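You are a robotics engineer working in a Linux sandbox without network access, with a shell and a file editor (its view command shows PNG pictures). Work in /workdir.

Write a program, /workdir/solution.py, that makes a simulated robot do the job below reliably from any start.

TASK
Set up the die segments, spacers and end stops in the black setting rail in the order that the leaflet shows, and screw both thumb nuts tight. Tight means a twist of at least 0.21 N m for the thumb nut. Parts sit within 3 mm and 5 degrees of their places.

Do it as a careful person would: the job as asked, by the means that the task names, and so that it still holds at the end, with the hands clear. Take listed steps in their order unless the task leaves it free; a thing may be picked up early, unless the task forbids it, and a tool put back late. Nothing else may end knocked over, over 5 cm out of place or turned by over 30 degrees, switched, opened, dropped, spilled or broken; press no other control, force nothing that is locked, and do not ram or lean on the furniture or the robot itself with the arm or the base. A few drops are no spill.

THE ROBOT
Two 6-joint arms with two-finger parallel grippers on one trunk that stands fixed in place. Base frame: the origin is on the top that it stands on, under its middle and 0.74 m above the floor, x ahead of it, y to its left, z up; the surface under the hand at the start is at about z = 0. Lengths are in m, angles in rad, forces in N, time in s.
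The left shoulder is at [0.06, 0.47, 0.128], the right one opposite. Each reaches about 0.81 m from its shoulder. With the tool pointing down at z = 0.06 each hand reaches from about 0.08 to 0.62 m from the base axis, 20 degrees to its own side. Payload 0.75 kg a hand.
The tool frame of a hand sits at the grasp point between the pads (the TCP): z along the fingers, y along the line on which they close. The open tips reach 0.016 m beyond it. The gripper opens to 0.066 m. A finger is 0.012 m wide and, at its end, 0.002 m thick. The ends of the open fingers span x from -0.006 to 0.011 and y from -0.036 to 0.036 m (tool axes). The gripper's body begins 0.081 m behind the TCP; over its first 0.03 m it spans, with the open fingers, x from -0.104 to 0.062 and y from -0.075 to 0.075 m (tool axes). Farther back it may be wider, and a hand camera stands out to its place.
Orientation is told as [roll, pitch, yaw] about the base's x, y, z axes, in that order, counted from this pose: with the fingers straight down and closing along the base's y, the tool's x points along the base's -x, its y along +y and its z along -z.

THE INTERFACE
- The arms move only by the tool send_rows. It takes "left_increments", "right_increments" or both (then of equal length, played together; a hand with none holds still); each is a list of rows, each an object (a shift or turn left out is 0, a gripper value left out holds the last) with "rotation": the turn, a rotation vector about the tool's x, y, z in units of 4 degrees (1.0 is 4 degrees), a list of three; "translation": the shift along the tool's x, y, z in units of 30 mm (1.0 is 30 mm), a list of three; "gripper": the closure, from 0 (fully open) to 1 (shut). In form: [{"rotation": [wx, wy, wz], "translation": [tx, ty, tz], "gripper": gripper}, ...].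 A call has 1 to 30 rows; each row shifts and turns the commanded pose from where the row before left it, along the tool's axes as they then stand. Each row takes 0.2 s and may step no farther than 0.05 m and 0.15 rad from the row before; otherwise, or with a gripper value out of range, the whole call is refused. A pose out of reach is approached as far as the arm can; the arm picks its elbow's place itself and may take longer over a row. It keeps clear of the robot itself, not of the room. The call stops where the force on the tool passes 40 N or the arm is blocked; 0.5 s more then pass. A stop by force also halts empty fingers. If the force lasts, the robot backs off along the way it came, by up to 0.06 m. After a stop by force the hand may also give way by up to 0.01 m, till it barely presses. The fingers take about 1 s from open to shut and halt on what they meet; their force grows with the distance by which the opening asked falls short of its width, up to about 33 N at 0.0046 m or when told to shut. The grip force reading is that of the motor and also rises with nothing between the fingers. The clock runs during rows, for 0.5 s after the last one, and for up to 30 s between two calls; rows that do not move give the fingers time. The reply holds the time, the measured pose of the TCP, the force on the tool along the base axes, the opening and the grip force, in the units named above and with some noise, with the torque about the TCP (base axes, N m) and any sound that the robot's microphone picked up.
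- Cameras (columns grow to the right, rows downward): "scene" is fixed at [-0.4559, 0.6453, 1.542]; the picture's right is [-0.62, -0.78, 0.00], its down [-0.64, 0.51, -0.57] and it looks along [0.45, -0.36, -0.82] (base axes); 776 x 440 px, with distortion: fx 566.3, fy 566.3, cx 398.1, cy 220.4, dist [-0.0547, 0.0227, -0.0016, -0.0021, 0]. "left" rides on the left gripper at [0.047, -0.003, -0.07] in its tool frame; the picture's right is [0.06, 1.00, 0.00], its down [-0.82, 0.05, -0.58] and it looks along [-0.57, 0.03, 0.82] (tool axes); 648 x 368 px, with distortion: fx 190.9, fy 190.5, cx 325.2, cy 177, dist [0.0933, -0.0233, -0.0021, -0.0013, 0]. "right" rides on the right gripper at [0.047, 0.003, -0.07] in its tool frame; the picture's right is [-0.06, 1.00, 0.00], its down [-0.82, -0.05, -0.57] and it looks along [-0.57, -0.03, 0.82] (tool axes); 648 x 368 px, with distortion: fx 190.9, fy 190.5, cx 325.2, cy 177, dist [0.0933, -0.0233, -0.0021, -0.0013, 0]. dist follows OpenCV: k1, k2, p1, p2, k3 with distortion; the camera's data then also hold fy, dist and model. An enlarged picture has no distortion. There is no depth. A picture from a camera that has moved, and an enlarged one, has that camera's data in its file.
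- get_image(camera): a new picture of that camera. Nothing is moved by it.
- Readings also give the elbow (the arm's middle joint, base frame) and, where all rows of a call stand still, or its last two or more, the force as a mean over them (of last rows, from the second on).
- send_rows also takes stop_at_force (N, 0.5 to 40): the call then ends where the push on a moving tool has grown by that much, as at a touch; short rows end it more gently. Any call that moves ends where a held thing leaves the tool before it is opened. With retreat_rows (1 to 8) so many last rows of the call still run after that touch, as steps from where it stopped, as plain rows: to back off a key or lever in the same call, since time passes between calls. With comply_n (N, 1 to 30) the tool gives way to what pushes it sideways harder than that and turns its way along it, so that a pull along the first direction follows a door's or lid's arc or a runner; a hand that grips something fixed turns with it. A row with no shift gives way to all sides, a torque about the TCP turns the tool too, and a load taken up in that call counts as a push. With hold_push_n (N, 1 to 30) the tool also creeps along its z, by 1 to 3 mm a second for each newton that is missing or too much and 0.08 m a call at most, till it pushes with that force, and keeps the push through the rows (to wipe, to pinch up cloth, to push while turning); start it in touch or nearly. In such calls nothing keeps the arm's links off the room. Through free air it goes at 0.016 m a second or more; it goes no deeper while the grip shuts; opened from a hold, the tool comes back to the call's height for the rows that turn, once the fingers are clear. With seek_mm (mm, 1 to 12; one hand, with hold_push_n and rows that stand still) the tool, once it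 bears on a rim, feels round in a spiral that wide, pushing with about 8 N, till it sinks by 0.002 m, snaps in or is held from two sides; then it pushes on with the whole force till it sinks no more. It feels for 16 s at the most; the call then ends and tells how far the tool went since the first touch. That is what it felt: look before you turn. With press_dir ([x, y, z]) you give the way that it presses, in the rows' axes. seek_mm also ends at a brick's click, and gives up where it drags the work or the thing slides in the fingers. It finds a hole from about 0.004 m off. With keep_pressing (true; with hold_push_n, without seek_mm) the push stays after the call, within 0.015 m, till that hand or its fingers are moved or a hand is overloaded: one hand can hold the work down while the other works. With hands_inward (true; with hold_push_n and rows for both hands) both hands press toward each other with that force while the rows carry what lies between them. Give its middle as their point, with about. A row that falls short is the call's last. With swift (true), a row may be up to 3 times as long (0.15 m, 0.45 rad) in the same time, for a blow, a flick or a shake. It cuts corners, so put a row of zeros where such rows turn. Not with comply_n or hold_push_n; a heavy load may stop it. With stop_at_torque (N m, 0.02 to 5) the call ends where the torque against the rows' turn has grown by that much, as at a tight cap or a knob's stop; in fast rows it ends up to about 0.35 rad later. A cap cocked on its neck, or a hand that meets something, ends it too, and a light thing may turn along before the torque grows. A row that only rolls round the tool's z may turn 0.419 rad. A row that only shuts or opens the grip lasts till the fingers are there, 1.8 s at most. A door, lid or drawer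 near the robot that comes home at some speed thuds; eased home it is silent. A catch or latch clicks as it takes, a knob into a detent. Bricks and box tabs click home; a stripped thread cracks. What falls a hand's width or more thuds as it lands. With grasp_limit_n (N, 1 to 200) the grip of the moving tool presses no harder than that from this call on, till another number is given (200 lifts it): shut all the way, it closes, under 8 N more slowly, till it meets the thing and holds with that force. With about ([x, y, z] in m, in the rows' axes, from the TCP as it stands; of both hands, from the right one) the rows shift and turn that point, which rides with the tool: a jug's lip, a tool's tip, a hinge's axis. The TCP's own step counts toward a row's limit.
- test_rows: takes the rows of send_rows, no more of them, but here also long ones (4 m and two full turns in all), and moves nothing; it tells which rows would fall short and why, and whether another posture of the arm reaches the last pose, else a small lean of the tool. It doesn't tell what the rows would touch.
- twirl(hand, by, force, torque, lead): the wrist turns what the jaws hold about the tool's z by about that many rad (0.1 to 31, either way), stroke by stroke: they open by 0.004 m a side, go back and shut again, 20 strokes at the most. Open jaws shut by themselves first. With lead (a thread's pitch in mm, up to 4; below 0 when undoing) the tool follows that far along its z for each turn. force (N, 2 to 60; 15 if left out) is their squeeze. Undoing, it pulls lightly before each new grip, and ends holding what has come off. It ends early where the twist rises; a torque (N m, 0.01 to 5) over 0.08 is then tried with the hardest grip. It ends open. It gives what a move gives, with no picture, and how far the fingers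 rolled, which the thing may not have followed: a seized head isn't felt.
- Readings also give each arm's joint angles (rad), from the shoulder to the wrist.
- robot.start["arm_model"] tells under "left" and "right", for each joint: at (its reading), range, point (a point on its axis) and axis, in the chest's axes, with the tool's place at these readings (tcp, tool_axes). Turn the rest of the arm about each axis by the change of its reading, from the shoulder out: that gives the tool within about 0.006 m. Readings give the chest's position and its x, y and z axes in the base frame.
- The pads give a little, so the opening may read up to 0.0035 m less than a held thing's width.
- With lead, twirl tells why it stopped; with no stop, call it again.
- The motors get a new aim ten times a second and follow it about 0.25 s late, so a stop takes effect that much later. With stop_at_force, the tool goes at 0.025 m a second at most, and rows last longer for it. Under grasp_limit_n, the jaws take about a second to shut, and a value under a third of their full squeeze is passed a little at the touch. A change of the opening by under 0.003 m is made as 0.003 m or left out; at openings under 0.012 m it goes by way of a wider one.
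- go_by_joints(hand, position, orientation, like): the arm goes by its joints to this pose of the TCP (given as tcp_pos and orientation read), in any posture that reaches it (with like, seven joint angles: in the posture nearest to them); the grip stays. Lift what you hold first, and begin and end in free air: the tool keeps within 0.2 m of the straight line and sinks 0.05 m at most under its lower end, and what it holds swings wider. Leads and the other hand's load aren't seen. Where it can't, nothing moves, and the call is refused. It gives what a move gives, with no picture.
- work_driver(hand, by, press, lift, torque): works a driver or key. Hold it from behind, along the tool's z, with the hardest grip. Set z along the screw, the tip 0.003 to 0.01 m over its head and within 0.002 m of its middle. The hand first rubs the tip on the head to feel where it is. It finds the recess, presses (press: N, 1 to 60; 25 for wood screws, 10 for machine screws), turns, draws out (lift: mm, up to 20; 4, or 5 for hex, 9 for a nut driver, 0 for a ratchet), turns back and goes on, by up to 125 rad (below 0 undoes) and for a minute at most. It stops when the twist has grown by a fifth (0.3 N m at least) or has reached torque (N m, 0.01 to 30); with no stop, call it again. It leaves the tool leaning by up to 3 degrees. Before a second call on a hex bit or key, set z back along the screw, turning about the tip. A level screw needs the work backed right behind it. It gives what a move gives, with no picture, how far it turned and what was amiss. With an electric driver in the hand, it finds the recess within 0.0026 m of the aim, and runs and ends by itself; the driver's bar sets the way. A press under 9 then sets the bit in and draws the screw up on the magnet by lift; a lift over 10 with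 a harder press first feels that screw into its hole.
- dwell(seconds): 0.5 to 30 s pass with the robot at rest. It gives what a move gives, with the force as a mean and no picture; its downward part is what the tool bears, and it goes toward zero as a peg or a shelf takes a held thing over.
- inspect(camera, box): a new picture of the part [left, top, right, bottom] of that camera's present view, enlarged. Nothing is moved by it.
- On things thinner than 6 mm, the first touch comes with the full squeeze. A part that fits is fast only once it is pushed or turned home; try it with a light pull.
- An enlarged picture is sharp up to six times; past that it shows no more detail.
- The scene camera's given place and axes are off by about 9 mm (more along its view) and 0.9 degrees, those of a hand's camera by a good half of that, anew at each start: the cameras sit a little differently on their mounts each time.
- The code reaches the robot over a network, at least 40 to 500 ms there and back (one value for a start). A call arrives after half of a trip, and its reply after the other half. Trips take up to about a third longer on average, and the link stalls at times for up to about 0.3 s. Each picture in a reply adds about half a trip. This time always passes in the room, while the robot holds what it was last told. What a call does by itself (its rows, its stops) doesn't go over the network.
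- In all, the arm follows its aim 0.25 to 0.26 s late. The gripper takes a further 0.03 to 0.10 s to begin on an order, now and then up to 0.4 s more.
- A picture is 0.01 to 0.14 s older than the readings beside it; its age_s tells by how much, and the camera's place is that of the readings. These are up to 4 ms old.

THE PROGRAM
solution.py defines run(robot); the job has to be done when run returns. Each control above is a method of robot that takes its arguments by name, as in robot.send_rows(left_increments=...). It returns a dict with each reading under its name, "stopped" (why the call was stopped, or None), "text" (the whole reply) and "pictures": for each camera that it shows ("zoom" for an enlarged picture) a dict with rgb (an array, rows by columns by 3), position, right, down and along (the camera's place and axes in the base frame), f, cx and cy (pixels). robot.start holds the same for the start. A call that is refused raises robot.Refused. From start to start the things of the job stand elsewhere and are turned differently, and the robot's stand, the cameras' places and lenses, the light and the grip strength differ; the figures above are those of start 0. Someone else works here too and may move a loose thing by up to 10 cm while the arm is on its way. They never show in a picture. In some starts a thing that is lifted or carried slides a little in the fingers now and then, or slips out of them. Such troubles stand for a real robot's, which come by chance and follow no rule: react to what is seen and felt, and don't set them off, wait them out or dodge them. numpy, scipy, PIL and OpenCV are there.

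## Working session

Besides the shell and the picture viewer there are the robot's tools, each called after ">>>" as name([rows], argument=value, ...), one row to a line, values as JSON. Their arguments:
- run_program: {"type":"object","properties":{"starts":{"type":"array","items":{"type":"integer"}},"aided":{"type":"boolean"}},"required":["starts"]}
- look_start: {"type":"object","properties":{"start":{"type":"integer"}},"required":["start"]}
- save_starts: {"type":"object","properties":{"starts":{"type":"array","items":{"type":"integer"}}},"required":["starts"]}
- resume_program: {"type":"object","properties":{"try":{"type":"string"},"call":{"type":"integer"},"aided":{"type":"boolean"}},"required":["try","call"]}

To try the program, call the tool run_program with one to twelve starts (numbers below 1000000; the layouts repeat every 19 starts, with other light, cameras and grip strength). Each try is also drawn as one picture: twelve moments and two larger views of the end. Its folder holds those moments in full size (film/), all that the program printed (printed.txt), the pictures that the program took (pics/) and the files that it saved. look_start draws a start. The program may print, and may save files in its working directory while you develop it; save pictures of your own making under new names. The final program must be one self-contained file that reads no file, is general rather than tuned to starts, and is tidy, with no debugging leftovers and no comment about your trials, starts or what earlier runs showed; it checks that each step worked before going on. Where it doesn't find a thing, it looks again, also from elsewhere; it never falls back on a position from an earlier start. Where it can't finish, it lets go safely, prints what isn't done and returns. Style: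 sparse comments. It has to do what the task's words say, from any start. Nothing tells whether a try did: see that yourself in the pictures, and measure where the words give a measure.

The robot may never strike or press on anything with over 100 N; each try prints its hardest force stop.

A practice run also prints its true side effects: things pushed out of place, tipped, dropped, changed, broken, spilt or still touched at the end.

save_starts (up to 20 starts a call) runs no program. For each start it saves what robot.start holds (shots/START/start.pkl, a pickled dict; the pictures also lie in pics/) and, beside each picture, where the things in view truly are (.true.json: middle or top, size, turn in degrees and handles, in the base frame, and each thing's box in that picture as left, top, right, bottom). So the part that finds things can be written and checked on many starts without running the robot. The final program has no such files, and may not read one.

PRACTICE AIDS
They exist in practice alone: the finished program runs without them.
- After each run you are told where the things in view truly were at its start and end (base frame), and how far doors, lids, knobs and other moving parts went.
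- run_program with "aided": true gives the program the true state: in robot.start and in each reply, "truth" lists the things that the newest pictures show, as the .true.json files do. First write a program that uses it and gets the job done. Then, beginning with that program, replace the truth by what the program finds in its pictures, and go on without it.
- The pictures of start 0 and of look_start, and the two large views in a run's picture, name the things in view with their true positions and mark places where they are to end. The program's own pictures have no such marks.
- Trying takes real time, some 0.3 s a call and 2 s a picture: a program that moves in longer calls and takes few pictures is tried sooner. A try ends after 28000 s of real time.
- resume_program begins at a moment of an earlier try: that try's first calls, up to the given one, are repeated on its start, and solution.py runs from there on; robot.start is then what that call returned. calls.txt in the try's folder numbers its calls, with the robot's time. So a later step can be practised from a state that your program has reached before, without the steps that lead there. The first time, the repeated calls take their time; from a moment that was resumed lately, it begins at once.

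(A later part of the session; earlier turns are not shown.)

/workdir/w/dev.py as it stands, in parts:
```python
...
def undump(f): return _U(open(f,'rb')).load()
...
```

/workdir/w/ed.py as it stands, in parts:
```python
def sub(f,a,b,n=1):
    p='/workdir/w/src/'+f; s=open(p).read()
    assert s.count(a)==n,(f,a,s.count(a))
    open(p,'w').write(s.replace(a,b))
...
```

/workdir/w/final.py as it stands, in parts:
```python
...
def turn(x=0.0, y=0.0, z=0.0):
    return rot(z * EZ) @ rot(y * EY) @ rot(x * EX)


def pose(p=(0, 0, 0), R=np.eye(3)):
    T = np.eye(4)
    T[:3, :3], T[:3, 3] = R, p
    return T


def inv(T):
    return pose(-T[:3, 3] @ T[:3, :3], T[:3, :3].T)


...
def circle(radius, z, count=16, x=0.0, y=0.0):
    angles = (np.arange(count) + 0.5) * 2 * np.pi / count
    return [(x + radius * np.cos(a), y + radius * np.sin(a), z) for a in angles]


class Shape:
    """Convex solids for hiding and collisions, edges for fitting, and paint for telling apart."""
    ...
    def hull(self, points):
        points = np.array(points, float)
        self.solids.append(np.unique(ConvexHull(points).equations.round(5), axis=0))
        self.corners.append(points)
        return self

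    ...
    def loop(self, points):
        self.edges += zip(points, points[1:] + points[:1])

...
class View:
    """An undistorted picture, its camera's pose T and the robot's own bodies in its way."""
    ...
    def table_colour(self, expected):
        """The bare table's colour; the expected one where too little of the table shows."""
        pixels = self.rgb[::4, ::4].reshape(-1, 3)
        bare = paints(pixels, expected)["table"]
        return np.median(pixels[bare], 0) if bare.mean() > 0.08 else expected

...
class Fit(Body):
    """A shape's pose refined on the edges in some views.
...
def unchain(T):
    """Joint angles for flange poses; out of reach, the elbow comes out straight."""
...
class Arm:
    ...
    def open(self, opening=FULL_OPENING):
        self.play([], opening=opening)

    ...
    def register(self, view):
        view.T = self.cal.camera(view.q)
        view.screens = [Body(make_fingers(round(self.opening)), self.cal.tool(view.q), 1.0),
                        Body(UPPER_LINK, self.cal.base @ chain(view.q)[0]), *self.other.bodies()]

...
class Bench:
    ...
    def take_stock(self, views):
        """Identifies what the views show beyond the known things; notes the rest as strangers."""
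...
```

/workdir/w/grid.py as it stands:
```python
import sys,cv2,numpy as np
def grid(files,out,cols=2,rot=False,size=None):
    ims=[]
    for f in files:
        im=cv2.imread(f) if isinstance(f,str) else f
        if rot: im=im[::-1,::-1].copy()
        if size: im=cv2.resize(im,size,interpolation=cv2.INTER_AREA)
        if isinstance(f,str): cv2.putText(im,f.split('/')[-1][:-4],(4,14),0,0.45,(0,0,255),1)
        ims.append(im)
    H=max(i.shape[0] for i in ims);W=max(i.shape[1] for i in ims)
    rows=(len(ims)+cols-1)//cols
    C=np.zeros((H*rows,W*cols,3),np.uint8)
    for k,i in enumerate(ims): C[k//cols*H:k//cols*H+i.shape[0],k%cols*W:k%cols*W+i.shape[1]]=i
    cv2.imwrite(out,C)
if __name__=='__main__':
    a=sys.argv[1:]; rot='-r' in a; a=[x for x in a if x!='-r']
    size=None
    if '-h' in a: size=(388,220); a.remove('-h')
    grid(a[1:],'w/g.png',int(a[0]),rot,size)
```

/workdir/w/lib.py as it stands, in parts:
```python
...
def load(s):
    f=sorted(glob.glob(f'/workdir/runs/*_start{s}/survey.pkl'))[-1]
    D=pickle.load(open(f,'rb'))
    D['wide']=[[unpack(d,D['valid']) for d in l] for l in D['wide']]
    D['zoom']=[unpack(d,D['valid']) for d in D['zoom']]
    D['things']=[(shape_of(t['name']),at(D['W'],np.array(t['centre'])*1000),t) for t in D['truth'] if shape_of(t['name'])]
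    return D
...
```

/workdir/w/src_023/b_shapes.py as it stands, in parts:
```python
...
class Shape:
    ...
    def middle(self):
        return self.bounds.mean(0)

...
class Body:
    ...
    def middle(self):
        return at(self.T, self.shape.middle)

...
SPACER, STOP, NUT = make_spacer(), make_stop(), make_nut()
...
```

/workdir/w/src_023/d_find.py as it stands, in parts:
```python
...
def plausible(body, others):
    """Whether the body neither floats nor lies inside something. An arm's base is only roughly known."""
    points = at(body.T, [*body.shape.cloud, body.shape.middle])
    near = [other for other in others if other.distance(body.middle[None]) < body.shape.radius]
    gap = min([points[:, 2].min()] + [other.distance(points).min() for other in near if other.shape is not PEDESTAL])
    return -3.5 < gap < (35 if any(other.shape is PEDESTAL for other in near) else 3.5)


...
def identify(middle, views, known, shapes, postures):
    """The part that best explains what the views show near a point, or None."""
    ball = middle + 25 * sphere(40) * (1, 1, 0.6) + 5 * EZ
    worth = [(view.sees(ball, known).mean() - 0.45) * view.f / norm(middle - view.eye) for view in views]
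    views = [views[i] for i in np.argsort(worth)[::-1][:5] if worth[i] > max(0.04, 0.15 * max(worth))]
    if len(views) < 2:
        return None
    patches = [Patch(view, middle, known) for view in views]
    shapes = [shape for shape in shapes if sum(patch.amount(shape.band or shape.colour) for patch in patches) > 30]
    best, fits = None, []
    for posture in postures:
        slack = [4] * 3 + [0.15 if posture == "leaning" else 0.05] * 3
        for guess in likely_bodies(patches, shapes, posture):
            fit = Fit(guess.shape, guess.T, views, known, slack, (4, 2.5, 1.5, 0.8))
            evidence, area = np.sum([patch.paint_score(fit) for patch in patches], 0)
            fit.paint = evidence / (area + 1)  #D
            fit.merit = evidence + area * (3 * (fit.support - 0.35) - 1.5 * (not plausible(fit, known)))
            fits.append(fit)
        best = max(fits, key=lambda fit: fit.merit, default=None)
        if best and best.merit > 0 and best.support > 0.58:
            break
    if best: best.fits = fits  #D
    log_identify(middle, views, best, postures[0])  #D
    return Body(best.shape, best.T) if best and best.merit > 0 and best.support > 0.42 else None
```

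```bash
cd /workdir && grep -v "settle\|dip" runs/025_start201/log.txt | sed -n 18,70p | cut -c1-220; ls runs/024_start201/pics | sed -n 60,100p | tr '\n' ' '; sed -n 85,135p runs/024_start201/calls.txt | tr '\n' ';'
```

```text
  53    98     identify thumb nut [80. -145.4 9.1] up [0. -0. 1.] sup 0.87 paint 1.26 merit 11416 rival 0.00 upright
  53    98     identify blue 40 m [298. 24.5 59.] up [-0. 0. 1.] sup 0.28 paint 0.14 merit -14299 rival 1.16 upright
  53    98     identify yellow 40 [-322.8 10.5 60.5] up [-0. -0. 1.] sup 0.25 paint 0.02 merit -2612 rival 1.17 upright
  53    98   stock 18 missing [] strangers [(array([-159. , 183.7, 50.5]), 94.55853029233828), (array([274.3, 5.2, 38.1]), 65.66076695593821), (array([334.1, 8.4, 35.6]), 43.87612880209822), (array([-79.7, 164.6, 27.7]),
  53    98 CHECKPOINT real 108 cpu 37
  53    98 FILL end stop [-159.8 0. 20.] from [-442.4 -42.5 47.3] up [0. 0. 1.]
  53    98   picking left cost 0.73 grip z [0. 0. -1.] y [0. 1. 0.]
  58   134     refit end stop n 195 sup 0.96 moved [0.3 -0.2 -0.1] [0. -0.1 -0.4] at [-442. -42.7 47.2]
  61   139   gripped 25.70 26.00
  63   141     held end stop n 211 sup 0.98 moved [0.3 -0.1 -0.5] [0.5 0.1 -0.2] at [-442.5 -42.8 138.9]
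  63   141   to [-159.8 0. 20.] [0. 0. 1.] True
  66   146     held end stop n 227 sup 1.00 moved [0. 0.1 3.6] [-0.3 0.3 0.1] at [-161.9 2.8 124.4]
  66   146   to [-159.8 0. 20.] [0. 0. 1.] True
  70   151     held end stop n 211 sup 0.96 moved [0. 0. -0.2] [-0.1 -0. 0.1] at [-161.9 1.9 127.8]
  89   176     refit end stop n 185 sup 0.95 moved [0.3 0.3 0.1] [-0.2 -0.1 -0.1] at [-159.5 0.3 47.]
  89   176   PLACED end stop [0.4 0.2 0.1]
  89   176 CHECKPOINT real 176 cpu 39
  89   176 FILL thumb nut [-159.8 0. 74.] from [30.2 -77. 9.3] up [0. 0. 1.]
  89   176   picking left cost 1.96 grip z [0. 0. -1.] y [-0.5 0.9 0.]
  95   184     refit thumb nut n 217 sup 0.96 moved [0. -0.1 0.1] [0.1 0.1 -0.2] at [30.2 -77.1 9.4]
 102   193   gripped 29.10 29.00
 104   196     held thumb nut n 202 sup 0.97 moved [-0.3 0. 0.9] [0.1 -0.2 -0.] at [27. -77.1 118.4]
 104   196   to [-159.8 0. 74.] [0. 0. 1.] True
 107   200     held thumb nut n 203 sup 0.93 moved [0.1 -0. -0.1] [0. 0.2 0.] at [-160.5 -0.6 115.9]
 117   212     refit thumb nut n 226 sup 0.92 moved [-0.1 -0.1 -0.2] [0.2 -0. 0.] at [-159.9 -0.1 90.8]
 117   212   PLACED thumb nut [-0.1 -0.1 -0.2]
 117   212 CHECKPOINT real 208 cpu 40
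 117   212 FILL thumb nut [-159.8 0. 74.] from [-159.9 -0.1 90.8] up [-0. -0. 1.]
 123   224     nut thumb nut n 202 sup 0.90 moved [0.3 0. -0.2] [0.1 0. 0.] at [-159.5 0. 90.6]
 125   230   stroke 7.60 False 2.68 0.01 27.30
 130   236     nut thumb nut n 204 sup 0.94 moved [0.4 0.2 -0.8] [-0. -0.2 -0.] at [-159.4 0.2 89.8]
 132   242   stroke 6.84 False 2.69 0.04 27.60
 136   248     nut thumb nut n 202 sup 0.91 moved [0.6 0.3 -0.9] [0.1 -0.1 0.] at [-159.2 0.3 88.9]
 138   254   stroke 5.91 False 2.68 0.09 27.30
 142   260     nut thumb nut n 199 sup 0.91 moved [0.3 0.2 -1.1] [0.1 0.1 -0.] at [-159.5 0.2 87.8]
 144   266   stroke 4.79 False 2.69 0.02 27.30
 148   272     nut thumb nut n 199 sup 0.91 moved [0.3 0.2 -1.3] [-0. 0. 0.] at [-159.5 0.2 86.5]
 150   278   stroke 3.50 False 2.68 0.04 27.30
 154   283     nut thumb nut n 200 sup 0.94 moved [0.3 0.1 -1.1] [0.1 0. -0.] at [-159.5 0.1 85.4]
 156   289   stroke 2.36 False 2.68 0.05 27.80
 162   297     nut thumb nut n 200 sup 0.94 moved [0.4 0.1 -0.5] [0.1 0. -0.] at [-159.4 0.1 84.8]
 164   306   STOP send_rows stopped in row 29 (left hand): the torque grew by the amount asked; the commanded pose is now the measured one time: 306.1 | left_tcp_pos: [0.357, 0.124, 0.0956] | left_orientation: [0.052, 0.
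 164   306   stroke 1.81 True 2.56 0.00 27.80
 167   310     nut thumb nut n 207 sup 0.93 moved [-0.1 -0.5 -1.5] [-0.3 -0.1 -0.] at [-159.9 -0.5 83.3]
 170   314   twists 0.34 0.47 opening 27.60
 173   316     refit thumb nut n 233 sup 0.93 moved [-0.2 -0.3 0.3] [-0.4 0.2 0.2] at [-160. -0.3 83.6]
 173   316 CHECKPOINT real 310 cpu 41
 173   316 FILL yellow 40 mm die segment [-121.2 0. 13.] from [-91. 59.4 30.1] up [0. -0. 1.]
 173   316   picking left cost 0.85 grip z [0. 0. -1.] y [-0. -1. 0.]
 178   324     refit yellow 40 n 333 sup 0.93 moved [0.3 -0.3 0.3] [-0.6 -0.4 -0.2] at [-90.8 59.1 30.4]
 182   330   gripped 15.60 16.00
 184   332     held yellow 40 n 340 sup 0.92 moved [-1.4 0. 1.2] [-0.2 -0.3 -0.] at [-90.3 60.8 137.2]
 184   332   to [-121.2 0. 13.] [0. 0. 1.] True
064_right.png 066_right.json 066_right.png 071_left.json 071_left.png 074_zoom.json 074_zoom.png 082_zoom.json 082_zoom.png 086_zoom.json 086_zoom.png 097_zoom.json 097_zoom.png 101_left.json 101_left.png 104_zoom.json 104_zoom.png 114_left.json 114_left.png 115_zoom.json 115_zoom.png 118_left.json 118_left.png 119_zoom.json 119_zoom.png 123_left.json 123_left.png 124_zoom.json 124_zoom.png 136_right.json 136_right.png 137_zoom.json 137_zoom.png 139_right.json 139_right.png 140_zoom.json 140_zoom.png 143_right.json 143_right.png 144_zoom.json 144_zoom.png 85 170.2 s send_rows;86 171.4 s send_rows;87 173.2 s send_rows;88 174.7 s send_rows;89 177.1 s send_rows;90 179.1 s send_rows;91 180.7 s send_rows;92 183.3 s send_rows;93 183.5 s get_image;94 183.9 s inspect;95 189.4 s send_rows;96 189.7 s get_image;97 190.0 s inspect;98 197.0 s send_rows;99 199.3 s send_rows;100 199.6 s get_image;101 200.0 s inspect;102 210.4 s send_rows;103 215.1 s send_rows;104 216.8 s send_rows;105 219.4 s send_rows;106 220.3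 s send_rows;107 221.3 s send_rows;108 225.6 s send_rows;109 227.9 s send_rows;110 229.7 s send_rows;111 229.9 s get_image;112 230.3 s inspect;113 234.7 s send_rows;114 234.9 s get_image;115 235.3 s inspect;116 240.0 s send_rows;117 240.3 s get_image;118 240.7 s inspect;119 252.3 s send_rows;120 254.4 s send_rows;121 259.2 s send_rows;122 260.8 s send_rows;123 263.4 s send_rows;124 264.4 s send_rows;125 268.8 s send_rows;126 271.1 s send_rows;127 272.9 s send_rows;128 273.2 s get_image;129 273.6 s inspect;130 277.7 s send_rows;131 277.9 s get_image;132 278.3 s inspect;133 285.3 s send_rows;134 286.8 s send_rows;135 287.1 s get_image;
```

```bash
cd /workdir && cat w/lib.py && cat runs/024_start201/pics/115_zoom.json | head -c 700 && echo && python3 - <<'E'
import cv2,numpy as np
d='runs/024_start201/pics/'
ims=[cv2.resize(cv2.imread(d+f'{n}_zoom.png'),(420,420)) for n in (104,115,119,124,137,140)]
cv2.imwrite('w/g.png',np.vstack([np.hstack(ims[:3]),np.hstack(ims[3:])]))
E
cat w/src/c_vision.py
```

```text
import glob,pickle,sys,time
sys.path.insert(0,'/workdir/w')
from grid import grid
for _f in sorted(glob.glob('/workdir/w/src/*.py')):
    exec(compile(open(_f).read(),_f,'exec'))
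np.set_printoptions(suppress=True,linewidth=170,precision=2)
cv2.setNumThreads(1)
def unpack(d,valid):
    v=View.__new__(View)
    v.rgb=cv2.imdecode(d['rgb'],1); v.f=d['f']; v.centre=d['centre']; v.size=d['size']; v.valid=valid if d['wide'] else None
    v.T=d['T']; v.q=d['q']; v.table=d['table']
    S={'upper arm':UPPER_LINK,'forearm':LOWER_LINK,'palm':PALM}
    v.screens=[Body(S[n] if n in S else make_fingers(d.get('opening',66)),T,m) for n,T,m in d['screens']]
    return v
LEN={'short':15,'middle':25,'long':40,'longest':60}
def shape_of(name):
    w=name.split()
    if w[0] in LEN: return DIES[w[1],LEN[w[0]]]
    return {'spacer':SPACER,'end':STOP,'thumb':NUT}.get(w[0])
def load(s):
    f=sorted(glob.glob(f'/workdir/runs/*_start{s}/survey.pkl'))[-1]
    D=pickle.load(open(f,'rb'))
    D['wide']=[[unpack(d,D['valid']) for d in l] for l in D['wide']]
    D['zoom']=[unpack(d,D['valid']) for d in D['zoom']]
    D['things']=[(shape_of(t['name']),at(D['W'],np.array(t['centre'])*1000),t) for t in D['truth'] if shape_of(t['name'])]
    return D
def draw(v,bodies,col=(0,255,255),im=None,gamma=0.7,others=()):
    if im is None: im=(255*(v.rgb[...,::-1]/255.)**gamma).astype(np.uint8).copy()
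    for b in bodies:
        p,uv,n=edge_points(v,b,[o for o in others if o is not b],3)
        for u in uv: im[int(round(u[1])),int(round(u[0]))]=col
    return im
exec(compile(open('/workdir/w/dev.py').read(),'/workdir/w/dev.py','exec'))
{"position": [0.2, 0.0787, 0.2023], "right": [0.8473, 0.5247, -0.0825], "down": [0.3599, -0.453, 0.8156], "along": [0.3905, -0.7208, -0.5727], "f": 782.2, "cx": 306.3, "cy": 322.8, "age_s": 0.023}
# ---------------------------------------------------------------- pictures and edge fitting

class View:
    """An undistorted picture, its camera's pose T and the robot's own bodies in its way."""

    def __init__(self, picture):
        self.rgb, self.f = picture["rgb"], picture["f"]
        self.centre = np.array([picture["cx"], picture["cy"]]) - 0.5
        self.size = np.array(self.rgb.shape[1::-1])
        self.valid = None
        if "dist" in picture:
            old, new = (np.array([[self.f, 0, self.centre[0]], [0, fy, self.centre[1]], [0, 0, 1]])
                        for fy in (picture["fy"], self.f))
            source = cv2.initUndistortRectifyMap(old, np.array(picture["dist"]), None, new,
                                                 self.rgb.shape[1::-1], cv2.CV_32FC2)[0]
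            self.rgb = cv2.remap(self.rgb, source, None, cv2.INTER_CUBIC, borderMode=cv2.BORDER_REPLICATE)
            self.valid = ((source > 2) & (source < self.size - 3)).all(2)
        axes = np.array([picture["right"], picture["down"], picture["along"]]).T
        self.read = pose(1000 * np.array(picture["position"]), Rotation.from_matrix(axes).as_matrix())
        self.T, self.q, self.table, self.screens = self.read, None, None, []

    @property
    def eye(self):
        return self.T[:3, 3]

    def project(self, points):
        local = (points - self.eye) @ self.T[:3, :3]
        return local[..., :2] / np.maximum(local[..., 2:], 1) * self.f + self.centre

    def sees(self, points, bodies=()):
        uv = self.project(points)
        seen = ((uv > 3) & (uv < self.size - 4)).all(1) & (norm(uv - self.centre) < 1.6 * self.f)
        if self.valid is not None:
            seen[seen] = self.valid[tuple(uv[seen, ::-1].astype(int).T)]
        for body in (*self.screens, *bodies):
            seen[seen] = ~body.hides(self.eye, points[seen])
        return seen

    def tones(self, blur=0.7):
        return cv2.GaussianBlur(cv2.LUT(self.rgb, TONE_CURVE), (0, 0), blur)

    def table_colour(self, expected):
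        """The bare table's colour; the expected one where too little of the table shows."""
        pixels = self.rgb[::4, ::4].reshape(-1, 3)
        bare = paints(pixels, expected)["table"]
        return np.median(pixels[bare], 0) if bare.mean() > 0.08 else expected

    def warm_colour(self, points):
        """The typical colour of the warmest third of the points."""
        pixels = look_up(self.rgb, self.project(points[self.sees(points)])).astype(np.float32)
        warmth = pixels[:, :2].sum(1) / (pixels[:, 2] + 20)
        return np.median(pixels[warmth >= np.percentile(warmth, 67)], 0)


TONE_CURVE = 16 * np.sqrt(np.arange(256, dtype=np.float32) + 4)


def pick(image, uv):
    return cv2.remap(image, uv.astype(np.float32), None, cv2.INTER_LINEAR, borderMode=cv2.BORDER_REPLICATE)


def look_up(image, uv):
    return image[tuple(np.rint(uv[:, ::-1]).astype(int).T)]


def edge_points(view, body, others, spacing):
    """Visible points on the body's edges, their pixels and the edges' normals in the picture."""
    lines = at(body.T, body.shape.lines_from(at(inv(body.T), view.eye)))
    lengths = norm(lines[:, 1] - lines[:, 0]) * view.f / norm(lines.mean(1) - view.eye)
    points, ways = points_along(lines, np.minimum(lengths / spacing + 0.8, 250).astype(int))
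    seen = view.sees(points, [body, *others])
    points, uv = points[seen], view.project(points[seen])
    tangents = unit(view.project(points + 0.1 * ways[seen]) - uv)
    return points, uv, tangents[:, ::-1] * (-1, 1)


def edges_across(tones, uv, normals, reach):
    """Offsets and strengths of the four strongest edges on each normal."""
    steps = np.arange(-reach - 1, reach + 2)
    line = uv[:, None] + steps[:, None] * normals[:, None]
    profile = sum(pick(tones, line + side * normals[:, None, ::-1] * (1, -1)) for side in (-1.5, 0, 1.5)) / 3
    slope = np.sqrt((np.diff(profile, axis=1) ** 2).mean(2))
    before, here, after = slope[:, :-2], slope[:, 1:-1], slope[:, 2:]
    strength = np.where((here >= before) & (here > after) & (here > 2.5), here, 0)
    offset = steps[1:-2] + 0.5 + 0.5 * (before - after) / np.minimum(before + after - 2 * here, -1e-6)
    best = np.argsort(-strength, 1)[:, :4]
    strength, offset = np.take_along_axis(strength, best, 1), np.take_along_axis(offset, best, 1)
    return np.where(strength > 0.15 * strength[:, :1], offset, 1e3), strength


class Fit(Body):
    """A shape's pose refined on the edges in some views.

    slack holds the pose's expected error (three shifts and three turns about the pivot, along
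    the given axes), reaches the shrinking search widths in mm."""

    def __init__(self, shape, T, views, others, slack, reaches, pivot=None, axes=np.eye(3)):
        super().__init__(shape, T)
        pivot = self.middle if pivot is None else pivot
        anchor = at(inv(T), pivot)
        frame = np.kron(np.eye(2), axes)
        prior = frame @ np.diag(np.array(slack, float) ** -2) @ frame.T
        tones = [view.tones() for view in views]
        self.count, self.support, self.information = 0, 0.0, np.zeros((6, 6))
        for reach in reaches:
            found = [self._search(view, tone, others, reach) for view, tone in zip(views, tones)]
            found = [entry for entry in found if entry]
            for softness in np.geomspace(0.6, 0.25, 4) if found else ():
                centre = at(self.T, anchor)
                rows, misses, weights, hits = map(np.concatenate, zip(*(
                    self._linearise(centre, softness, *entry) for entry in found)))
                self.information = rows.T @ (rows * weights[:, None])
                pull = rows.T @ (weights * misses) + prior @ np.r_[centre - pivot, rotvec(self.T @ inv(T))]
                self.T = nudge(self.T, -np.linalg.solve(self.information + prior, pull), centre)
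                self.count, self.support = len(hits), hits.mean()

    def _search(self, view, tones, others, reach):
        points, uv, normals = edge_points(view, self, others, 5 if view.valid is not None else 8)
        if len(points) < 4:
            return None
        width = int(np.clip(np.ceil(reach * view.f / np.median(norm(points - view.eye))), 2, 40))
        return view, at(inv(self.T), points), uv, normals, width, *edges_across(tones, uv, normals, width)

    def _linearise(self, centre, softness, view, local, uv, normals, width, offsets, strengths):
        points = at(self.T, local)
        misses = ((view.project(points) - uv) * normals).sum(1)[:, None] - offsets
        nearest = np.arange(len(uv)), np.abs(misses).argmin(1)
        misses, strengths = misses[nearest], strengths[nearest]
        seen = (points - view.eye) @ view.T[:3, :3]
        slopes = np.c_[normals, -(normals * seen[:, :2]).sum(1) / seen[:, 2]] * view.f / seen[:, 2:]
        slopes = slopes @ view.T[:3, :3].T
        scale = max(softness * width, 0.5)
        weights = np.minimum(strengths / 12, 1) / (1 + (misses / scale) ** 2) ** 2 / (2 * scale) ** 2
        hits = (np.abs(misses) < np.maximum(0.7, 0.3 * view.f / seen[:, 2])) * np.clip(strengths / 6, 0, 1)
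        return np.c_[slopes, np.cross(points - centre, slopes)], misses, weights, hits


def best_poses(body, moves, views, blur, count=1):
    """The body's poses after those of the rigid moves that lay its edges best on the views'."""
    score = np.zeros(len(moves))
    for view in views:
        points, _, normals = edge_points(view, body, (), 12)
        if len(points) < 4:
            continue
        tones = view.tones(blur)
        gx, gy = cv2.Sobel(tones, -1, 1, 0) / 8, cv2.Sobel(tones, -1, 0, 1) / 8
        field = np.dstack([(gx * gx - gy * gy).mean(2), (2 * gx * gy).mean(2)])
        field /= (gx * gx + gy * gy).mean(2)[..., None] + 30 / blur ** 2
        wanted = np.c_[normals[:, 0] ** 2 - normals[:, 1] ** 2, 2 * normals.prod(1)]
        for i in range(0, len(moves), 500):
            some = moves[i:i + 500]
            moved = points @ some[:, :3, :3].transpose(0, 2, 1) + some[:, None, :3, 3]
            score[i:i + 500] += (pick(field, view.project(moved)) * wanted).sum((1, 2))
    return [moves[i] @ body.T for i in np.argsort(-score)[:count]]


def paints(rgb, table):
    """Masks of the pixels' paints, judged against the table's colour."""
    r, g, b = np.moveaxis((rgb.astype(np.float32) + 2) / table * np.float32([1, 0.86, 0.66]), -1, 0)
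    top = np.maximum(np.maximum(r, g), b)
    masks = {
        "table": (r > 0.5) & (abs(g / r - 0.86) < 0.07) & (abs(b / r - 0.65) < 0.11),
        "yellow": (r > 0.25) & (g > 0.58 * r) & (g < 1.02 * r) & (b < 0.58 * g),
        "orange": (r > 0.3) & (g <= 0.58 * r) & (b < 0.5 * r),
        "green": (g > 0.12) & (g > 1.1 * r) & (g > 1.25 * b),
        "blue": (b > 0.15) & (b > 1.35 * r) & (b > 1.3 * g),
        "teal": (g > 0.08) & (g > 1.3 * r) & (b > 0.8 * g) & (b <= 1.3 * g),
    }
    masks["dark"] = (top < 0.45) & ~np.any(list(masks.values()), 0)
    return masks


def fixture_guesses(view):
    """Likely poses of the rail, from matching its and the racks' footprint in a plan view."""
    cell = 5.0
    xs, ys = np.arange(-100, 800, cell), np.arange(-800, 800, cell)
    plan = lattice(xs, ys, [20.0])
    pixels = lattice(np.arange(view.size[1]), np.arange(view.size[0]))[:, ::-1]
    rays = at(view.T, 300 * np.c_[(pixels - view.centre) / view.f, np.ones(len(pixels))])
    clutter = np.where(paints(view.rgb, view.table)["table"], -1, 1) * view.sees(rays).reshape(view.size[::-1])
    templates = []
    for yaw in np.arange(-120, -59, 3) * DEG:
        x, y, _ = np.abs(lattice(np.arange(-64, 65), np.arange(-100, 101), [0]) * cell @ turn(z=yaw)).T
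        gap = np.minimum(np.maximum(x - 190, y - 26), np.maximum(abs(x - 345) - 125, y - 68))
        weight = ((gap < 0) * 2.0 - (gap < 30)) * np.where(x < 230, 2, 1)
        templates.append((yaw, weight.reshape(129, 201).astype(np.float32)))
    guesses = []
    for tilt in lattice(*[np.arange(-6, 7, 3) * DEG] * 2, [0]):
        error = nudge(np.eye(4), np.r_[0, 0, 0, tilt], view.eye)
        top = pick(clutter.astype(np.float32), view.project(at(error, plan)).reshape(len(xs), len(ys), 2))
        matches = []
        for yaw, template in templates:
            _, score, _, (j, i) = cv2.minMaxLoc(cv2.matchTemplate(top, template, cv2.TM_CCORR))
            matches.append((score, error @ pose((xs[i + 64], ys[j + 100], 0), turn(z=yaw))))
        guesses.append(max(matches, key=lambda match: match[0]))
    return [T for _, T in sorted(guesses, key=lambda guess: -guess[0])[:6]]


def fit_fixture(view, T, wobble):
    """Fits rail and racks in a view whose direction may be off by the wobble."""
    turns = lattice(*[spread(-wobble, wobble, 0.012)] * 3)
    moves = np.array([nudge(np.eye(4), np.r_[0, 0, 0, w], view.eye) for w in turns])
    T = best_poses(Body(FIXTURE, T), moves, [view], 1.5)[0]
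    return Fit(FIXTURE, T, [view], (), [15] * 3 + [0.1] * 3, (10, 7, 4, 2, 1), view.eye)
```

View /workdir/w/g.png

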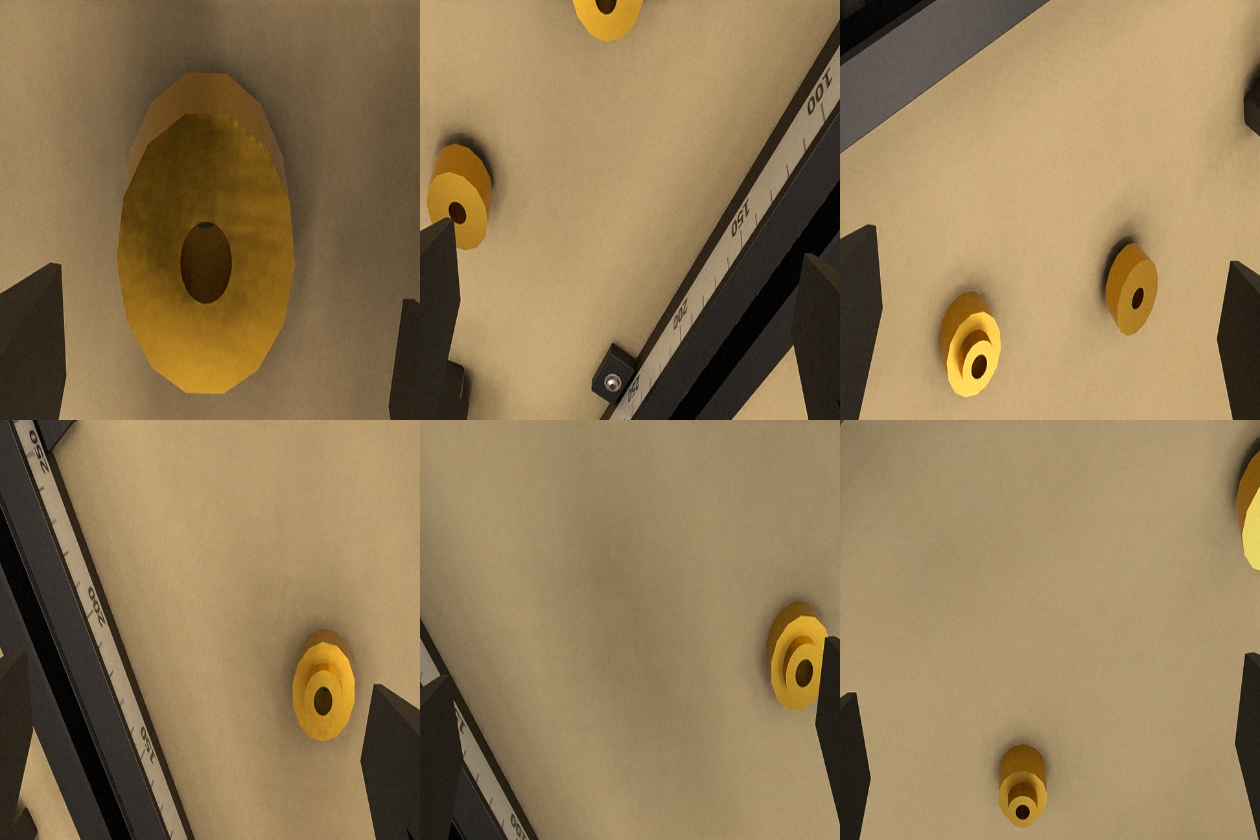

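```bash
cd /workdir && export OMP_NUM_THREADS=1 OPENBLAS_NUM_THREADS=1 && cat > w/pv.py <<'E'
import json
from PIL import Image
def pic_view(job,run,n):
    f=glob.glob(f'/workdir/runs/{run}/pics/{n:03}_*.png')[0]
    p=json.load(open(f[:-3]+'json')); p['rgb']=np.array(Image.open(f).convert('RGB'))
    side=f[:-4].split('_')[-1]
    if side=='zoom': side=glob.glob(f'/workdir/runs/{run}/pics/{n-1:03}_*.png')[0][:-4].split('_')[-1]
    arm=job.arms[side=='right']; v=View(p)
    if v.valid is not None: arm.table=v.table_colour(arm.table)
    v.q=unchain(inv(arm.shoulder)@v.read@inv(arm.cal.mount0)); v.table=arm.table; arm.other.q=arm.other.park; arm.opening=66
    arm.register(v); v.n=n
    return v
E
cat > w/r4.py <<'E'
exec(open('/workdir/w/lib.py').read()); exec(open('/workdir/w/pv.py').read())
job=undump('/workdir/runs/025_start201/c0089.pk')
nut=min([p for p in job.parts if p.shape is NUT],key=lambda p:p.middle[0]); job.parts.remove(nut)
views=[pic_view(job,'024_start201',n) for n in (114,115,118,119,123,124)]
job.take_stock(views)
E
python3 w/r4.py; sed -n 1,232p w/src/b_shapes.py
```

```text
   0     0     identify thumb nut [-17.1 -115.3 2.9] up [-0. 0. 1.] sup 0.81 paint 1.83 merit 7422 rival 0.00 upright
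   0     0   stock 18 missing [] strangers [(array([-79.6, 154.1, 32.7]), 69.24532433351646), (array([-152.9, -35.5, 53.4]), 40.5), (array([-58.4, 115.5, 59.7]), 37.7642532804129), (array([-158.4, 166.4, 52.6]), 34.08415393896617)]
# ---------------------------------------------------------------- shapes

ASPECTS = sphere(250)


def mirrored(half):
    return half + [(-y, z) for y, z in half[::-1] if y]


def circle(radius, z, count=16, x=0.0, y=0.0):
    angles = (np.arange(count) + 0.5) * 2 * np.pi / count
    return [(x + radius * np.cos(a), y + radius * np.sin(a), z) for a in angles]


class Shape:
    """Convex solids for hiding and collisions, edges for fitting, and paint for telling apart."""

    def __init__(self, name, colour="dark"):
        self.name, self.colour = name, colour
        self.band, self.lean = None, 0.0
        self.solids, self.corners, self.edges, self.cylinders = [], [], [], []

    def hull(self, points):
        points = np.array(points, float)
        self.solids.append(np.unique(ConvexHull(points).equations.round(5), axis=0))
        self.corners.append(points)
        return self

    def bar(self, profile, x0, x1):
        return self.hull([(x, y, z) for x in (x0, x1) for y, z in profile])

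    def box(self, xs, ys, zs):
        return self.hull(lattice(xs, ys, zs))

    def loop(self, points):
        self.edges += zip(points, points[1:] + points[:1])

    def outline(self, profile, x0, x1):
        self.edges += [((x0, y, z), (x1, y, z)) for y, z in profile]
        for x in (x0, x1):
            self.loop([(x, y, z) for y, z in profile])

    @cached_property
    def bounds(self):
        corners = np.concatenate(self.corners)
        return np.array([corners.min(0), corners.max(0)])

    @cached_property
    def middle(self):
        return self.bounds.mean(0)

    @cached_property
    def radius(self):
        return norm(np.concatenate(self.corners) - self.middle).max()

    @cached_property
    def lines(self):
        return np.array(self.edges, float)

    @cached_property
    def skin(self):
        """Points on the surface, some 4 mm apart, and their normals."""
        grid = lattice(*(spread(a + 1.5, b - 1.5, 4) for a, b in self.bounds.T))
        points, normals = [], []
        for planes in self.solids:
            for plane in planes:
                height = grid @ plane[:3] + plane[3]
                on = (grid - height[:, None] * plane[:3])[np.abs(height + 0.1) < 2]
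                on = on[(on @ planes[:, :3].T + planes[:, 3]).max(1) < 0.01]
                on = on[self.distance(on + 0.3 * plane[:3]) > 0.1]
                points += list(on)
                normals += [plane[:3]] * len(on)
        return np.array(points), np.array(normals)

    @cached_property
    def cloud(self):
        return np.concatenate([self.skin[0][::3], self.lines[:, 0], self.lines.mean(1)])

    @cached_property
    def aspects(self):
        """Edge and surface points round the middle, and how much each shows from each aspect."""
        edges, ways = points_along(self.lines, np.rint(norm(self.lines[:, 1] - self.lines[:, 0]) / 4).astype(int))
        skin, normals = self.skin
        banded = bool(self.band) & (np.abs(normals[:, 1]) > 0.99) & (np.abs(skin[:, 2] - 49.6) < 8.4)
        eyes = self.middle + 230 * ASPECTS
        shown = np.array([~self.hides(eye, edges) for eye in eyes])
        area = np.array([~self.hides(eye, skin) * np.maximum((unit(eye - skin) * normals).sum(1), 0) for eye in eyes])
        return edges - self.middle, ways, skin - self.middle, banded, shown, 16 * area

    def lines_from(self, eye):
        flanks = []
        for x, y, z0, z1, radius in self.cylinders:
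            towards = np.arctan2(eye[1] - y, eye[0] - x)
            half = np.arccos(radius / max(radius, np.hypot(eye[0] - x, eye[1] - y)))
            flanks += [[(x + radius * np.cos(a), y + radius * np.sin(a), z) for z in (z0, z1)]
                       for a in (towards - half, towards + half)]
        return np.concatenate([self.lines, flanks]) if flanks else self.lines

    def distance(self, points):
        return np.min([(planes[:, :3] @ points.T + planes[:, 3:]).max(0) for planes in self.solids], 0)

    def hides(self, eye, points, margin=-0.15):
        rays = points - eye
        share = np.clip(rays @ (self.middle - eye) / (rays * rays).sum(1), 0, 1)
        near = norm(eye + share[:, None] * rays - self.middle) < self.radius + 2 * abs(margin)
        hidden = np.zeros(len(points), bool)
        rays = rays[near].T
        for planes in self.solids if near.any() else ():
            slope = planes[:, :3] @ rays + 1e-9
            cut = (margin - planes[:, 3] - planes[:, :3] @ eye)[:, None] / slope
            enter = np.where(slope < 0, cut, 0).max(0, initial=0)
            hidden[near] |= enter < np.where(slope > 0, cut, 1).min(0, initial=1)
        return hidden


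class Body:
    def __init__(self, shape, T=np.eye(4), margin=-0.15):
        self.shape, self.T, self.margin = shape, T, margin

    @property
    def middle(self):
        return at(self.T, self.shape.middle)

    def hides(self, eye, points):
        back = inv(self.T)
        return self.shape.hides(at(back, eye), at(back, points), self.margin)

    def distance(self, points):
        return self.shape.distance(at(inv(self.T), points))


DIE_SIZES = {"yellow": (8, 4), "blue": (10, 6), "green": (12, 8)}  # half widths of the body and of the V
TANG = [(5.5, 0), (6.2, 0.7)]
STUD_X, STUD_TOP, FOOT_HEIGHT = 159.8, 92.0, 8.0


def make_die(colour, length):
    side, vee = DIE_SIZES[colour]
    side, end, root = side - 0.1, length / 2, 61 - 1.036 * vee
    die = Shape(f"{colour} {length} mm die segment")
    die.band, die.lean = colour, (12.9 - side) / 38
    shoulder = [(12.9, 15), (12.9, 22.8), (side, 26)]
    die.outline(mirrored(TANG + [(6.2, 15)] + shoulder + [(side, 61), (vee, 61), (0, root)]), -end, end)
    die.bar(mirrored(TANG + [(6.2, 50)]), -end, end).bar(mirrored(shoulder), -end, end)
    for s in (1, -1):
        die.bar([(-s, 20), (s * side, 20), (s * side, 61), (s * vee, 61), (-s, root - 1.036)], -end, end)
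        die.loop([(x * (end - 0.8), s * side, z) for x, z in ((-1, 41.2), (1, 41.2), (1, 58), (-1, 58))])
    return die


def make_spacer():
    spacer = Shape("spacer")
    spacer.outline(mirrored(TANG + [(6.2, 15), (12.9, 15), (12.9, 42.8)]), -10, 10)
    return spacer.bar(mirrored(TANG + [(6.2, 20)]), -10, 10).box((-10, 10), (-12.9, 12.9), (15, 42.8))


def make_stop():
    stop = Shape("end stop", "orange")
    block, foot = mirrored([(12.9, FOOT_HEIGHT), (12.9, 53.9)]), mirrored(TANG + [(6.2, FOOT_HEIGHT)])
    for profile, x0, x1 in ((block, -18, 18), (foot, -17, -7.3), (foot, 7.3, 17)):
        stop.bar(profile, x0, x1).outline(profile, x0, x1)
    for z in (FOOT_HEIGHT, 53.9):
        stop.loop(circle(4.8, z))
    return stop


def make_nut():
    nut = Shape("thumb nut", "yellow")
    for radius, z, count in ((14.85, 18, 24), (14.85, 6, 24), (4.3, 18, 12)):
        nut.loop(circle(radius, z, count))
    nut.cylinders.append((0, 0, 6, 18, 14.85))
    return nut.hull(circle(14.85, 6) + circle(14.85, 18)).hull(circle(9, 0, 8) + circle(9, 7, 8))


def add_channel(shape, x0, x1, middle):
    wall = [(24, 0), (24, 27.9), (7.9, 27.9), (6.8, 26.8)]
    shape.outline([(middle + y, z) for y, z in mirrored(wall + [(6.8, 10)])], x0, x1)
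    shape.box((x0, x1), (middle - 24, middle + 24), (0, 10))
    for s in (1, -1):
        shape.bar([(middle + s * y, z) for y, z in wall + [(6.8, 0)]], x0, x1)


def make_rail():
    rail = Shape("rail")
    add_channel(rail, -190, 190, 0)
    rail.edges += [((-190, -24, z), (190, -24, z)) for z in (8, 24.6)]
    rail.edges.append(((-182, -24, 28), (-182, -9, 28)))
    for x, s in itertools.product((-120, 120), (1, -1)):
        lug = [(s * 24, 0), (s * 41.8, 0), (s * 41.8, 5.8), (s * 24, 5.8)]
        rail.bar(lug, x - 13.7, x + 13.7).outline(lug, x - 13.7, x + 13.7)
    for x in (-STUD_X, STUD_X):
        rail.cylinders.append((x, 0, 30, STUD_TOP - 2, 3.95))
        rail.hull(circle(3.9, 0, 8, x) + circle(3.9, STUD_TOP - 1, 8, x))
        rail.loop(circle(3.15, STUD_TOP, 12, x))
    return rail


def add_rack(shape, x0, x1):
    floor = mirrored([(18.5, 0), (18.5, 5.8)])
    shape.bar(floor, x0, x1).outline(floor, x0, x1)
    for middle in (-42.5, 42.5):
        add_channel(shape, x0, x1, middle)
    return shape


@lru_cache(maxsize=None)
def make_fingers(opening):
    """The tool frame's origin lies between the fingers, 16 mm behind the middle of their tips."""
    fingers = Shape("fingers")
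    tip = [(5, -0.15, 16), (-5, -0.15, 16), (5, 1.3, 16), (-5, 1.3, 16)]
    root = [(13, 4, -25), (-20, 4, -25), (13, 20, -25), (-20, 20, -25)]
    heel = [(20, 7.5, -60), (-30, 7.5, -60), (20, 34, -40), (-25, 34, -40)]
    for s in (1, -1):
        p = (np.array(tip + root + heel) + opening / 2 * EY) * (1, s, 1)
        fingers.hull(p[:8]).hull(p[4:])
        fingers.edges += [(p[0], p[1]), (p[1], p[5]), (p[2], p[6])]
    return fingers


DIES = {(colour, length): make_die(colour, length) for colour in DIE_SIZES for length in (15, 25, 40, 60)}
SPACER, STOP, NUT = make_spacer(), make_stop(), make_nut()
RAIL = Body(make_rail())
RACKS = [Body(add_rack(Shape("rack", "grey"), x, x + 250)) for x in (-470, 220)]
FIXTURE = add_rack(add_rack(make_rail(), -470, -220), 220, 470)
PARTS = [*DIES.values(), SPACER, STOP, NUT]
LEAFLET = Shape("leaflet", "white").bar([(0, 0), (135, 265), (193, 0)], -210, 210)
POST = Shape("camera post").hull(circle(48, 0) + circle(48, 700))
PEDESTAL = Shape("arm base").hull(circle(117, 0, 8) + circle(117, 10, 8))
PEDESTAL.hull(circle(68, 0) + circle(68, 80)).hull(circle(55, 0) + circle(55, 160))
KEEP_OUT = Shape("room round an arm's base").hull(circle(108, 0, 24) + circle(108, 84, 24))
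STRANGER = Shape("unknown thing").hull(circle(25, 0, 8) + circle(25, 60, 8))
TABLE = np.array([[-600, -420], [600, 380]])
```

```bash
cd /workdir && export OMP_NUM_THREADS=1 OPENBLAS_NUM_THREADS=1 && cat > w/r5.py <<'E'
exec(open('/workdir/w/lib.py').read()); exec(open('/workdir/w/pv.py').read())
job=undump('/workdir/runs/025_start201/c0089.pk')
views=[pic_view(job,'024_start201',n) for n in (118,119,123,124)][1::2]
T=pose((-17.1,-115.3,17.9),turn(x=np.pi))
f=Fit(NUT,T,views,[],[3,3,3,.02,.02,.1],(2,1,.5)); print(f.T,f.support)
for r in (7,7.5,8,8.5,9):
  for z in (-1,0,1):
    s=Shape('b').hull(circle(r,z,24)+circle(r,6,24)); s.loop(circle(r,z,24)); s.loop(circle(r,6,24)); s.loop(circle(4.3,z,12)); s.cylinders.append((0,0,z,6,r))
    g=Fit(s,f.T,views,[],[.01]*3+[.001]*3,(1,.5)); print(r,z,g.count,round(g.support,2))
E
python3 w/r5.py
```

```text
[[   1.    -0.     0.   -17.1]
 [  -0.    -1.    -0.  -115.2]
 [   0.     0.    -1.    17.9]
 [   0.     0.     0.     1. ]] 0.9044994
7 -1 110 0.18
7 0 110 0.29
7 1 106 0.18
7.5 -1 109 0.15
7.5 0 109 0.27
7.5 1 105 0.16
8 -1 109 0.19
8 0 109 0.26
8 1 105 0.21
8.5 -1 109 0.22
8.5 0 109 0.3
8.5 1 105 0.32
9 -1 109 0.46
9 0 109 0.78
9 1 105 0.53
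```

```bash
cd /workdir && export OMP_NUM_THREADS=1 OPENBLAS_NUM_THREADS=1 && python3 - <<'E'
exec(open('/workdir/w/ed.py').read())
sub('b_shapes.py','''((14.85, 18, 24), (14.85, 6, 24), (4.3, 18, 12)):''','''((14.85, 18, 24), (14.85, 6, 24), (4.3, 18, 12), (9, 0, 16), (4.3, 0, 12)):''')
sub('b_shapes.py','''    nut.cylinders.append((0, 0, 6, 18, 14.85))''','''    nut.cylinders += [(0, 0, 6, 18, 14.85), (0, 0, 0, 6, 9)]''')
sub('d_find.py','''best.support > 0.58:''','''best.support > 0.58 and plausible(best, known):''')
E
python3 w/r4.py; w/mk.sh 9 runs/025_start201/c0089.pk
```

```text
   0     0     identify thumb nut [-17.1 -115.3 8.9] up [-0. -0. -1.] sup 0.84 paint 1.80 merit 14412 rival 0.52 upright
   0     0   stock 18 missing [] strangers [(array([-79.6, 154.1, 32.7]), 69.24532433351646), (array([-152.9, -35.5, 53.4]), 40.5), (array([-58.4, 115.5, 59.7]), 37.7642532804129), (array([-158.4, 166.4, 52.6]), 34.08415393896617)]
```

>>> resume_program(try="024_start201", call=118, aided=true)

```text
start 201: the program ran to its end; ended at 664 s after 143 calls; force stops 0; side effects: none; picture: runs/026_start201/film.png
truly, at the start (base frame, m): end stop middle [0.317, 0.412, 0.047], turned -90.0 degrees; long yellow die segment middle [0.419, 0.061, 0.031], turned 71.0 degrees; short yellow die segment middle [0.317, 0.349, 0.044], turned -90.0 degrees; middle yellow die segment middle [0.501, 0.43, 0.031], turned 150.0 degrees; spacer block middle [0.288, 0.173, 0.022], turned 101.0 degrees; middle blue die segment middle [0.476, -0.314, 0.031], turned -78.0 degrees; long blue die segment middle [0.452, -0.042, 0.031], turned 2.0 degrees; short blue die segment middle [0.402, 0.371, 0.044], turned -90.0 degrees; spacer block middle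 [0.454, -0.448, 0.022], turned 38.0 degrees; short green die segment middle [0.318, -0.408, 0.044], turned -90.0 degrees; middle green die segment middle [0.267, -0.507, 0.031], turned 1.0 degrees; long green die segment middle [0.241, -0.226, 0.031], turned 101.0 degrees; end stop middle [0.318, -0.472, 0.047], turned -90.0 degrees; thumb nut middle [0.215, -0.11, 0.009], turned 134.0 degrees; thumb nut middle [0.283, -0.06, 0.009], turned 118.0 degrees; longest blue die segment middle [0.403, -0.337, 0.044], turned -90.0 degrees
truly, at the end (base frame, m): end stop middle [0.36, 0.13, 0.047], turned -90.0 degrees; long yellow die segment middle [0.419, 0.061, 0.031], turned 71.0 degrees; short yellow die segment middle [0.317, 0.349, 0.044], turned -90.0 degrees; middle yellow die segment middle [0.501, 0.43, 0.031], turned 150.0 degrees; spacer block middle [0.288, 0.173, 0.022], turned 101.0 degrees; middle blue die segment middle [0.476, -0.314, 0.031], turned -78.0 degrees; long blue die segment middle [0.452, -0.042, 0.031], turned 2.0 degrees; short blue die segment middle [0.402, 0.371, 0.044], turned -90.0 degrees; spacer block middle [0.454, -0.448, 0.022], turned 38.0 degrees; short green die segment middle [0.318, -0.408, 0.044], turned -90.0 degrees; middle green die segment middle [0.267, -0.507, 0.031], turned 1.0 degrees; long green die segment middle [0.241, -0.226, 0.031], turned 101.0 degrees; end stop middle [0.318, -0.472, 0.047], turned -90.0 degrees; thumb nut middle [0.215, -0.11, 0.009], turned 134.0 degrees; thumb nut middle [0.214, -0.019, 0.009], turned -69.0 degrees; longest green die segment middle [0.403, -0.46, 0.044], turned -90.0 degrees
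```

```bash
cd /workdir && grep -v "settle\|dip\|CHECK" runs/026_start201/log.txt | cut -c1-200 | head -90
```

```text
  89     0 FILL thumb nut [-159.8 0. 74.] from [30.2 -77. 9.3] up [0. 0. 1.]
  89     0   picking left cost 1.96 grip z [0. 0. -1.] y [-0.5 0.9 0.]
  90   244   STOP send_rows None time: 244.2 | left_tcp_pos: [0.3148, 0.5926, 0.2222] | left_orientation: [-0.037, -0.002, -0.175] | left_wrist_force: [1.6, 1.7, 0.5] | left_moment: [-0.02, -0.01, -0.
  90   244 TROUBLE the right arm: out of reach
  99   258   vanished thumb nut [30.2 -77. 9.3] [1.0, 1.0, 1.0]
  99   258   stock 17 missing ['thumb nut'] strangers [(array([-69.2, -170.1, 21.5]), 144.0)]
 108   274     identify thumb nut [-75.7 -180.2 9.5] up [-0. -0. -1.] sup 0.78 paint 1.74 merit 13218 rival 0.51 upright
 108   274   stock 18 missing [] strangers [(array([-220. , 4.4, 28.7]), 67.88297075376488), (array([-204.2, -41.2, 30.4]), 54.28452150710168), (array([-151.9, 178.6, 51.1]), 48.874657651057134), (arr
 108   274 FILL thumb nut [-159.8 0. 74.] from [-75.7 -180.2 9.5] up [-0. -0. -1.]
 108   274   PUSH left [-90.1 -201.7 22.6] [0. 0. -1.] [24.4 36.6 0.]
 137   417   STOP send_rows None time: 417.2 | left_tcp_pos: [0.1602, 0.607, 0.3899] | left_orientation: [-0.018, 0.077, 1.841] | left_wrist_force: [-0.8, -3.5, -8.6] | left_moment: [0.15, -0.17, 0.04
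 137   417 TROUBLE the left arm: out of reach
 147   440     identify thumb nut [-76.2 -180.2 9.2] up [-0. -0. -1.] sup 0.67 paint 1.61 merit 11261 rival 0.45 upright
 147   440   stock 18 missing [] strangers [(array([-78.3, 150.9, 33.8]), 39.779359173995125), (array([61. , 158.6, 54.2]), 33.48406043694812)]
 147   440 FILL thumb nut [-159.8 0. 74.] from [-76.2 -180.2 9.2] up [-0. -0. -1.]
 147   440   PUSH left [-90.6 -201.8 22.3] [0. 0. -1.] [24.4 36.6 0.]
 163   477     identify thumb nut [-52.4 -145.1 8.8] up [0. -0. -1.] sup 0.79 paint 1.78 merit 13462 rival 0.55 upright
 163   477   stock 18 missing [] strangers [(array([-79.6, 145.6, 39.6]), 74.77949422265235), (array([-175.6, -33.7, 48.1]), 40.99328592799373), (array([-163. , 158.5, 49.1]), 30.29412566133543)]
 163   477 FILL thumb nut [-159.8 0. 74.] from [-52.4 -145.1 8.8] up [0. -0. -1.]
 163   477   PUSH left [-77.7 -140.1 22.] [0. 0. -1.] [43.2 -8.6 0.]
 178   517     identify thumb nut [-11.2 -151.5 9.1] up [0. -0. -1.] sup 0.81 paint 1.80 merit 13711 rival 0.53 upright
 178   517   stock 18 missing [] strangers [(array([-229.9, -35.2, 46.6]), 53.44655477903004), (array([71.2, 148.3, 59.]), 32.94139219292006)]
 178   517 FILL thumb nut [-159.8 0. 74.] from [-11.2 -151.5 9.1] up [0. -0. -1.]
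 178   517   PUSH right [-6.2 -176.9 22.2] [0. 0. -1.] [-8.6 43.2 0.]
 195   564     identify thumb nut [-19.6 -112. 9.1] up [-0. -0. -1.] sup 0.76 paint 1.83 merit 12740 rival 0.52 upright
 195   564   stock 18 missing [] strangers [(array([-168.2, -33.1, 49.6]), 49.398830887749824), (array([-59.7, 152.1, 44.4]), 52.58370359379235)]
 195   564 FILL thumb nut [-159.8 0. 74.] from [-19.6 -112. 9.1] up [-0. -0. -1.]
 195   564   PUSH right [1.9 -97.6 22.1] [0. 0. -1.] [-36.6 -24.4 0.]
 210   601     identify thumb nut [-51.5 -138.9 9.4] up [0. -0. -1.] sup 0.70 paint 1.17 merit 9657 rival 0.32 upright
 210   601   stock 18 missing [] strangers [(array([-146.2, 160.4, 59.6]), 53.946401587423736), (array([10.6, 161.3, 62.3]), 32.73721020602186), (array([-157.9, -32.8, 53.4]), 35.5), (array([63.4, 150
 210   601 FILL thumb nut [-159.8 0. 74.] from [-51.5 -138.9 9.4] up [0. -0. -1.]
 210   601   PUSH left [-76.8 -133.9 22.4] [0. 0. -1.] [43.2 -8.6 0.]
 231   655     identify thumb nut [-10.4 -146.6 9.] up [0. -0. -1.] sup 0.79 paint 1.79 merit 13148 rival 0.51 upright
 231   655   stock 18 missing [] strangers [(array([-218.6, -30.7, 55.3]), 54.308940372801246), (array([70.5, 148.3, 59.3]), 39.70970320681344)]
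 231   655 TROUBLE steps
 232   664 END ['thumb nut', 'yellow 40 mm die segment', 'yellow 15 mm die segment', 'yellow 25 mm die segment', 'spacer', 'blue 25 mm die segment', 'blue 40 mm die segment', 'blue 15 mm die segment',
```

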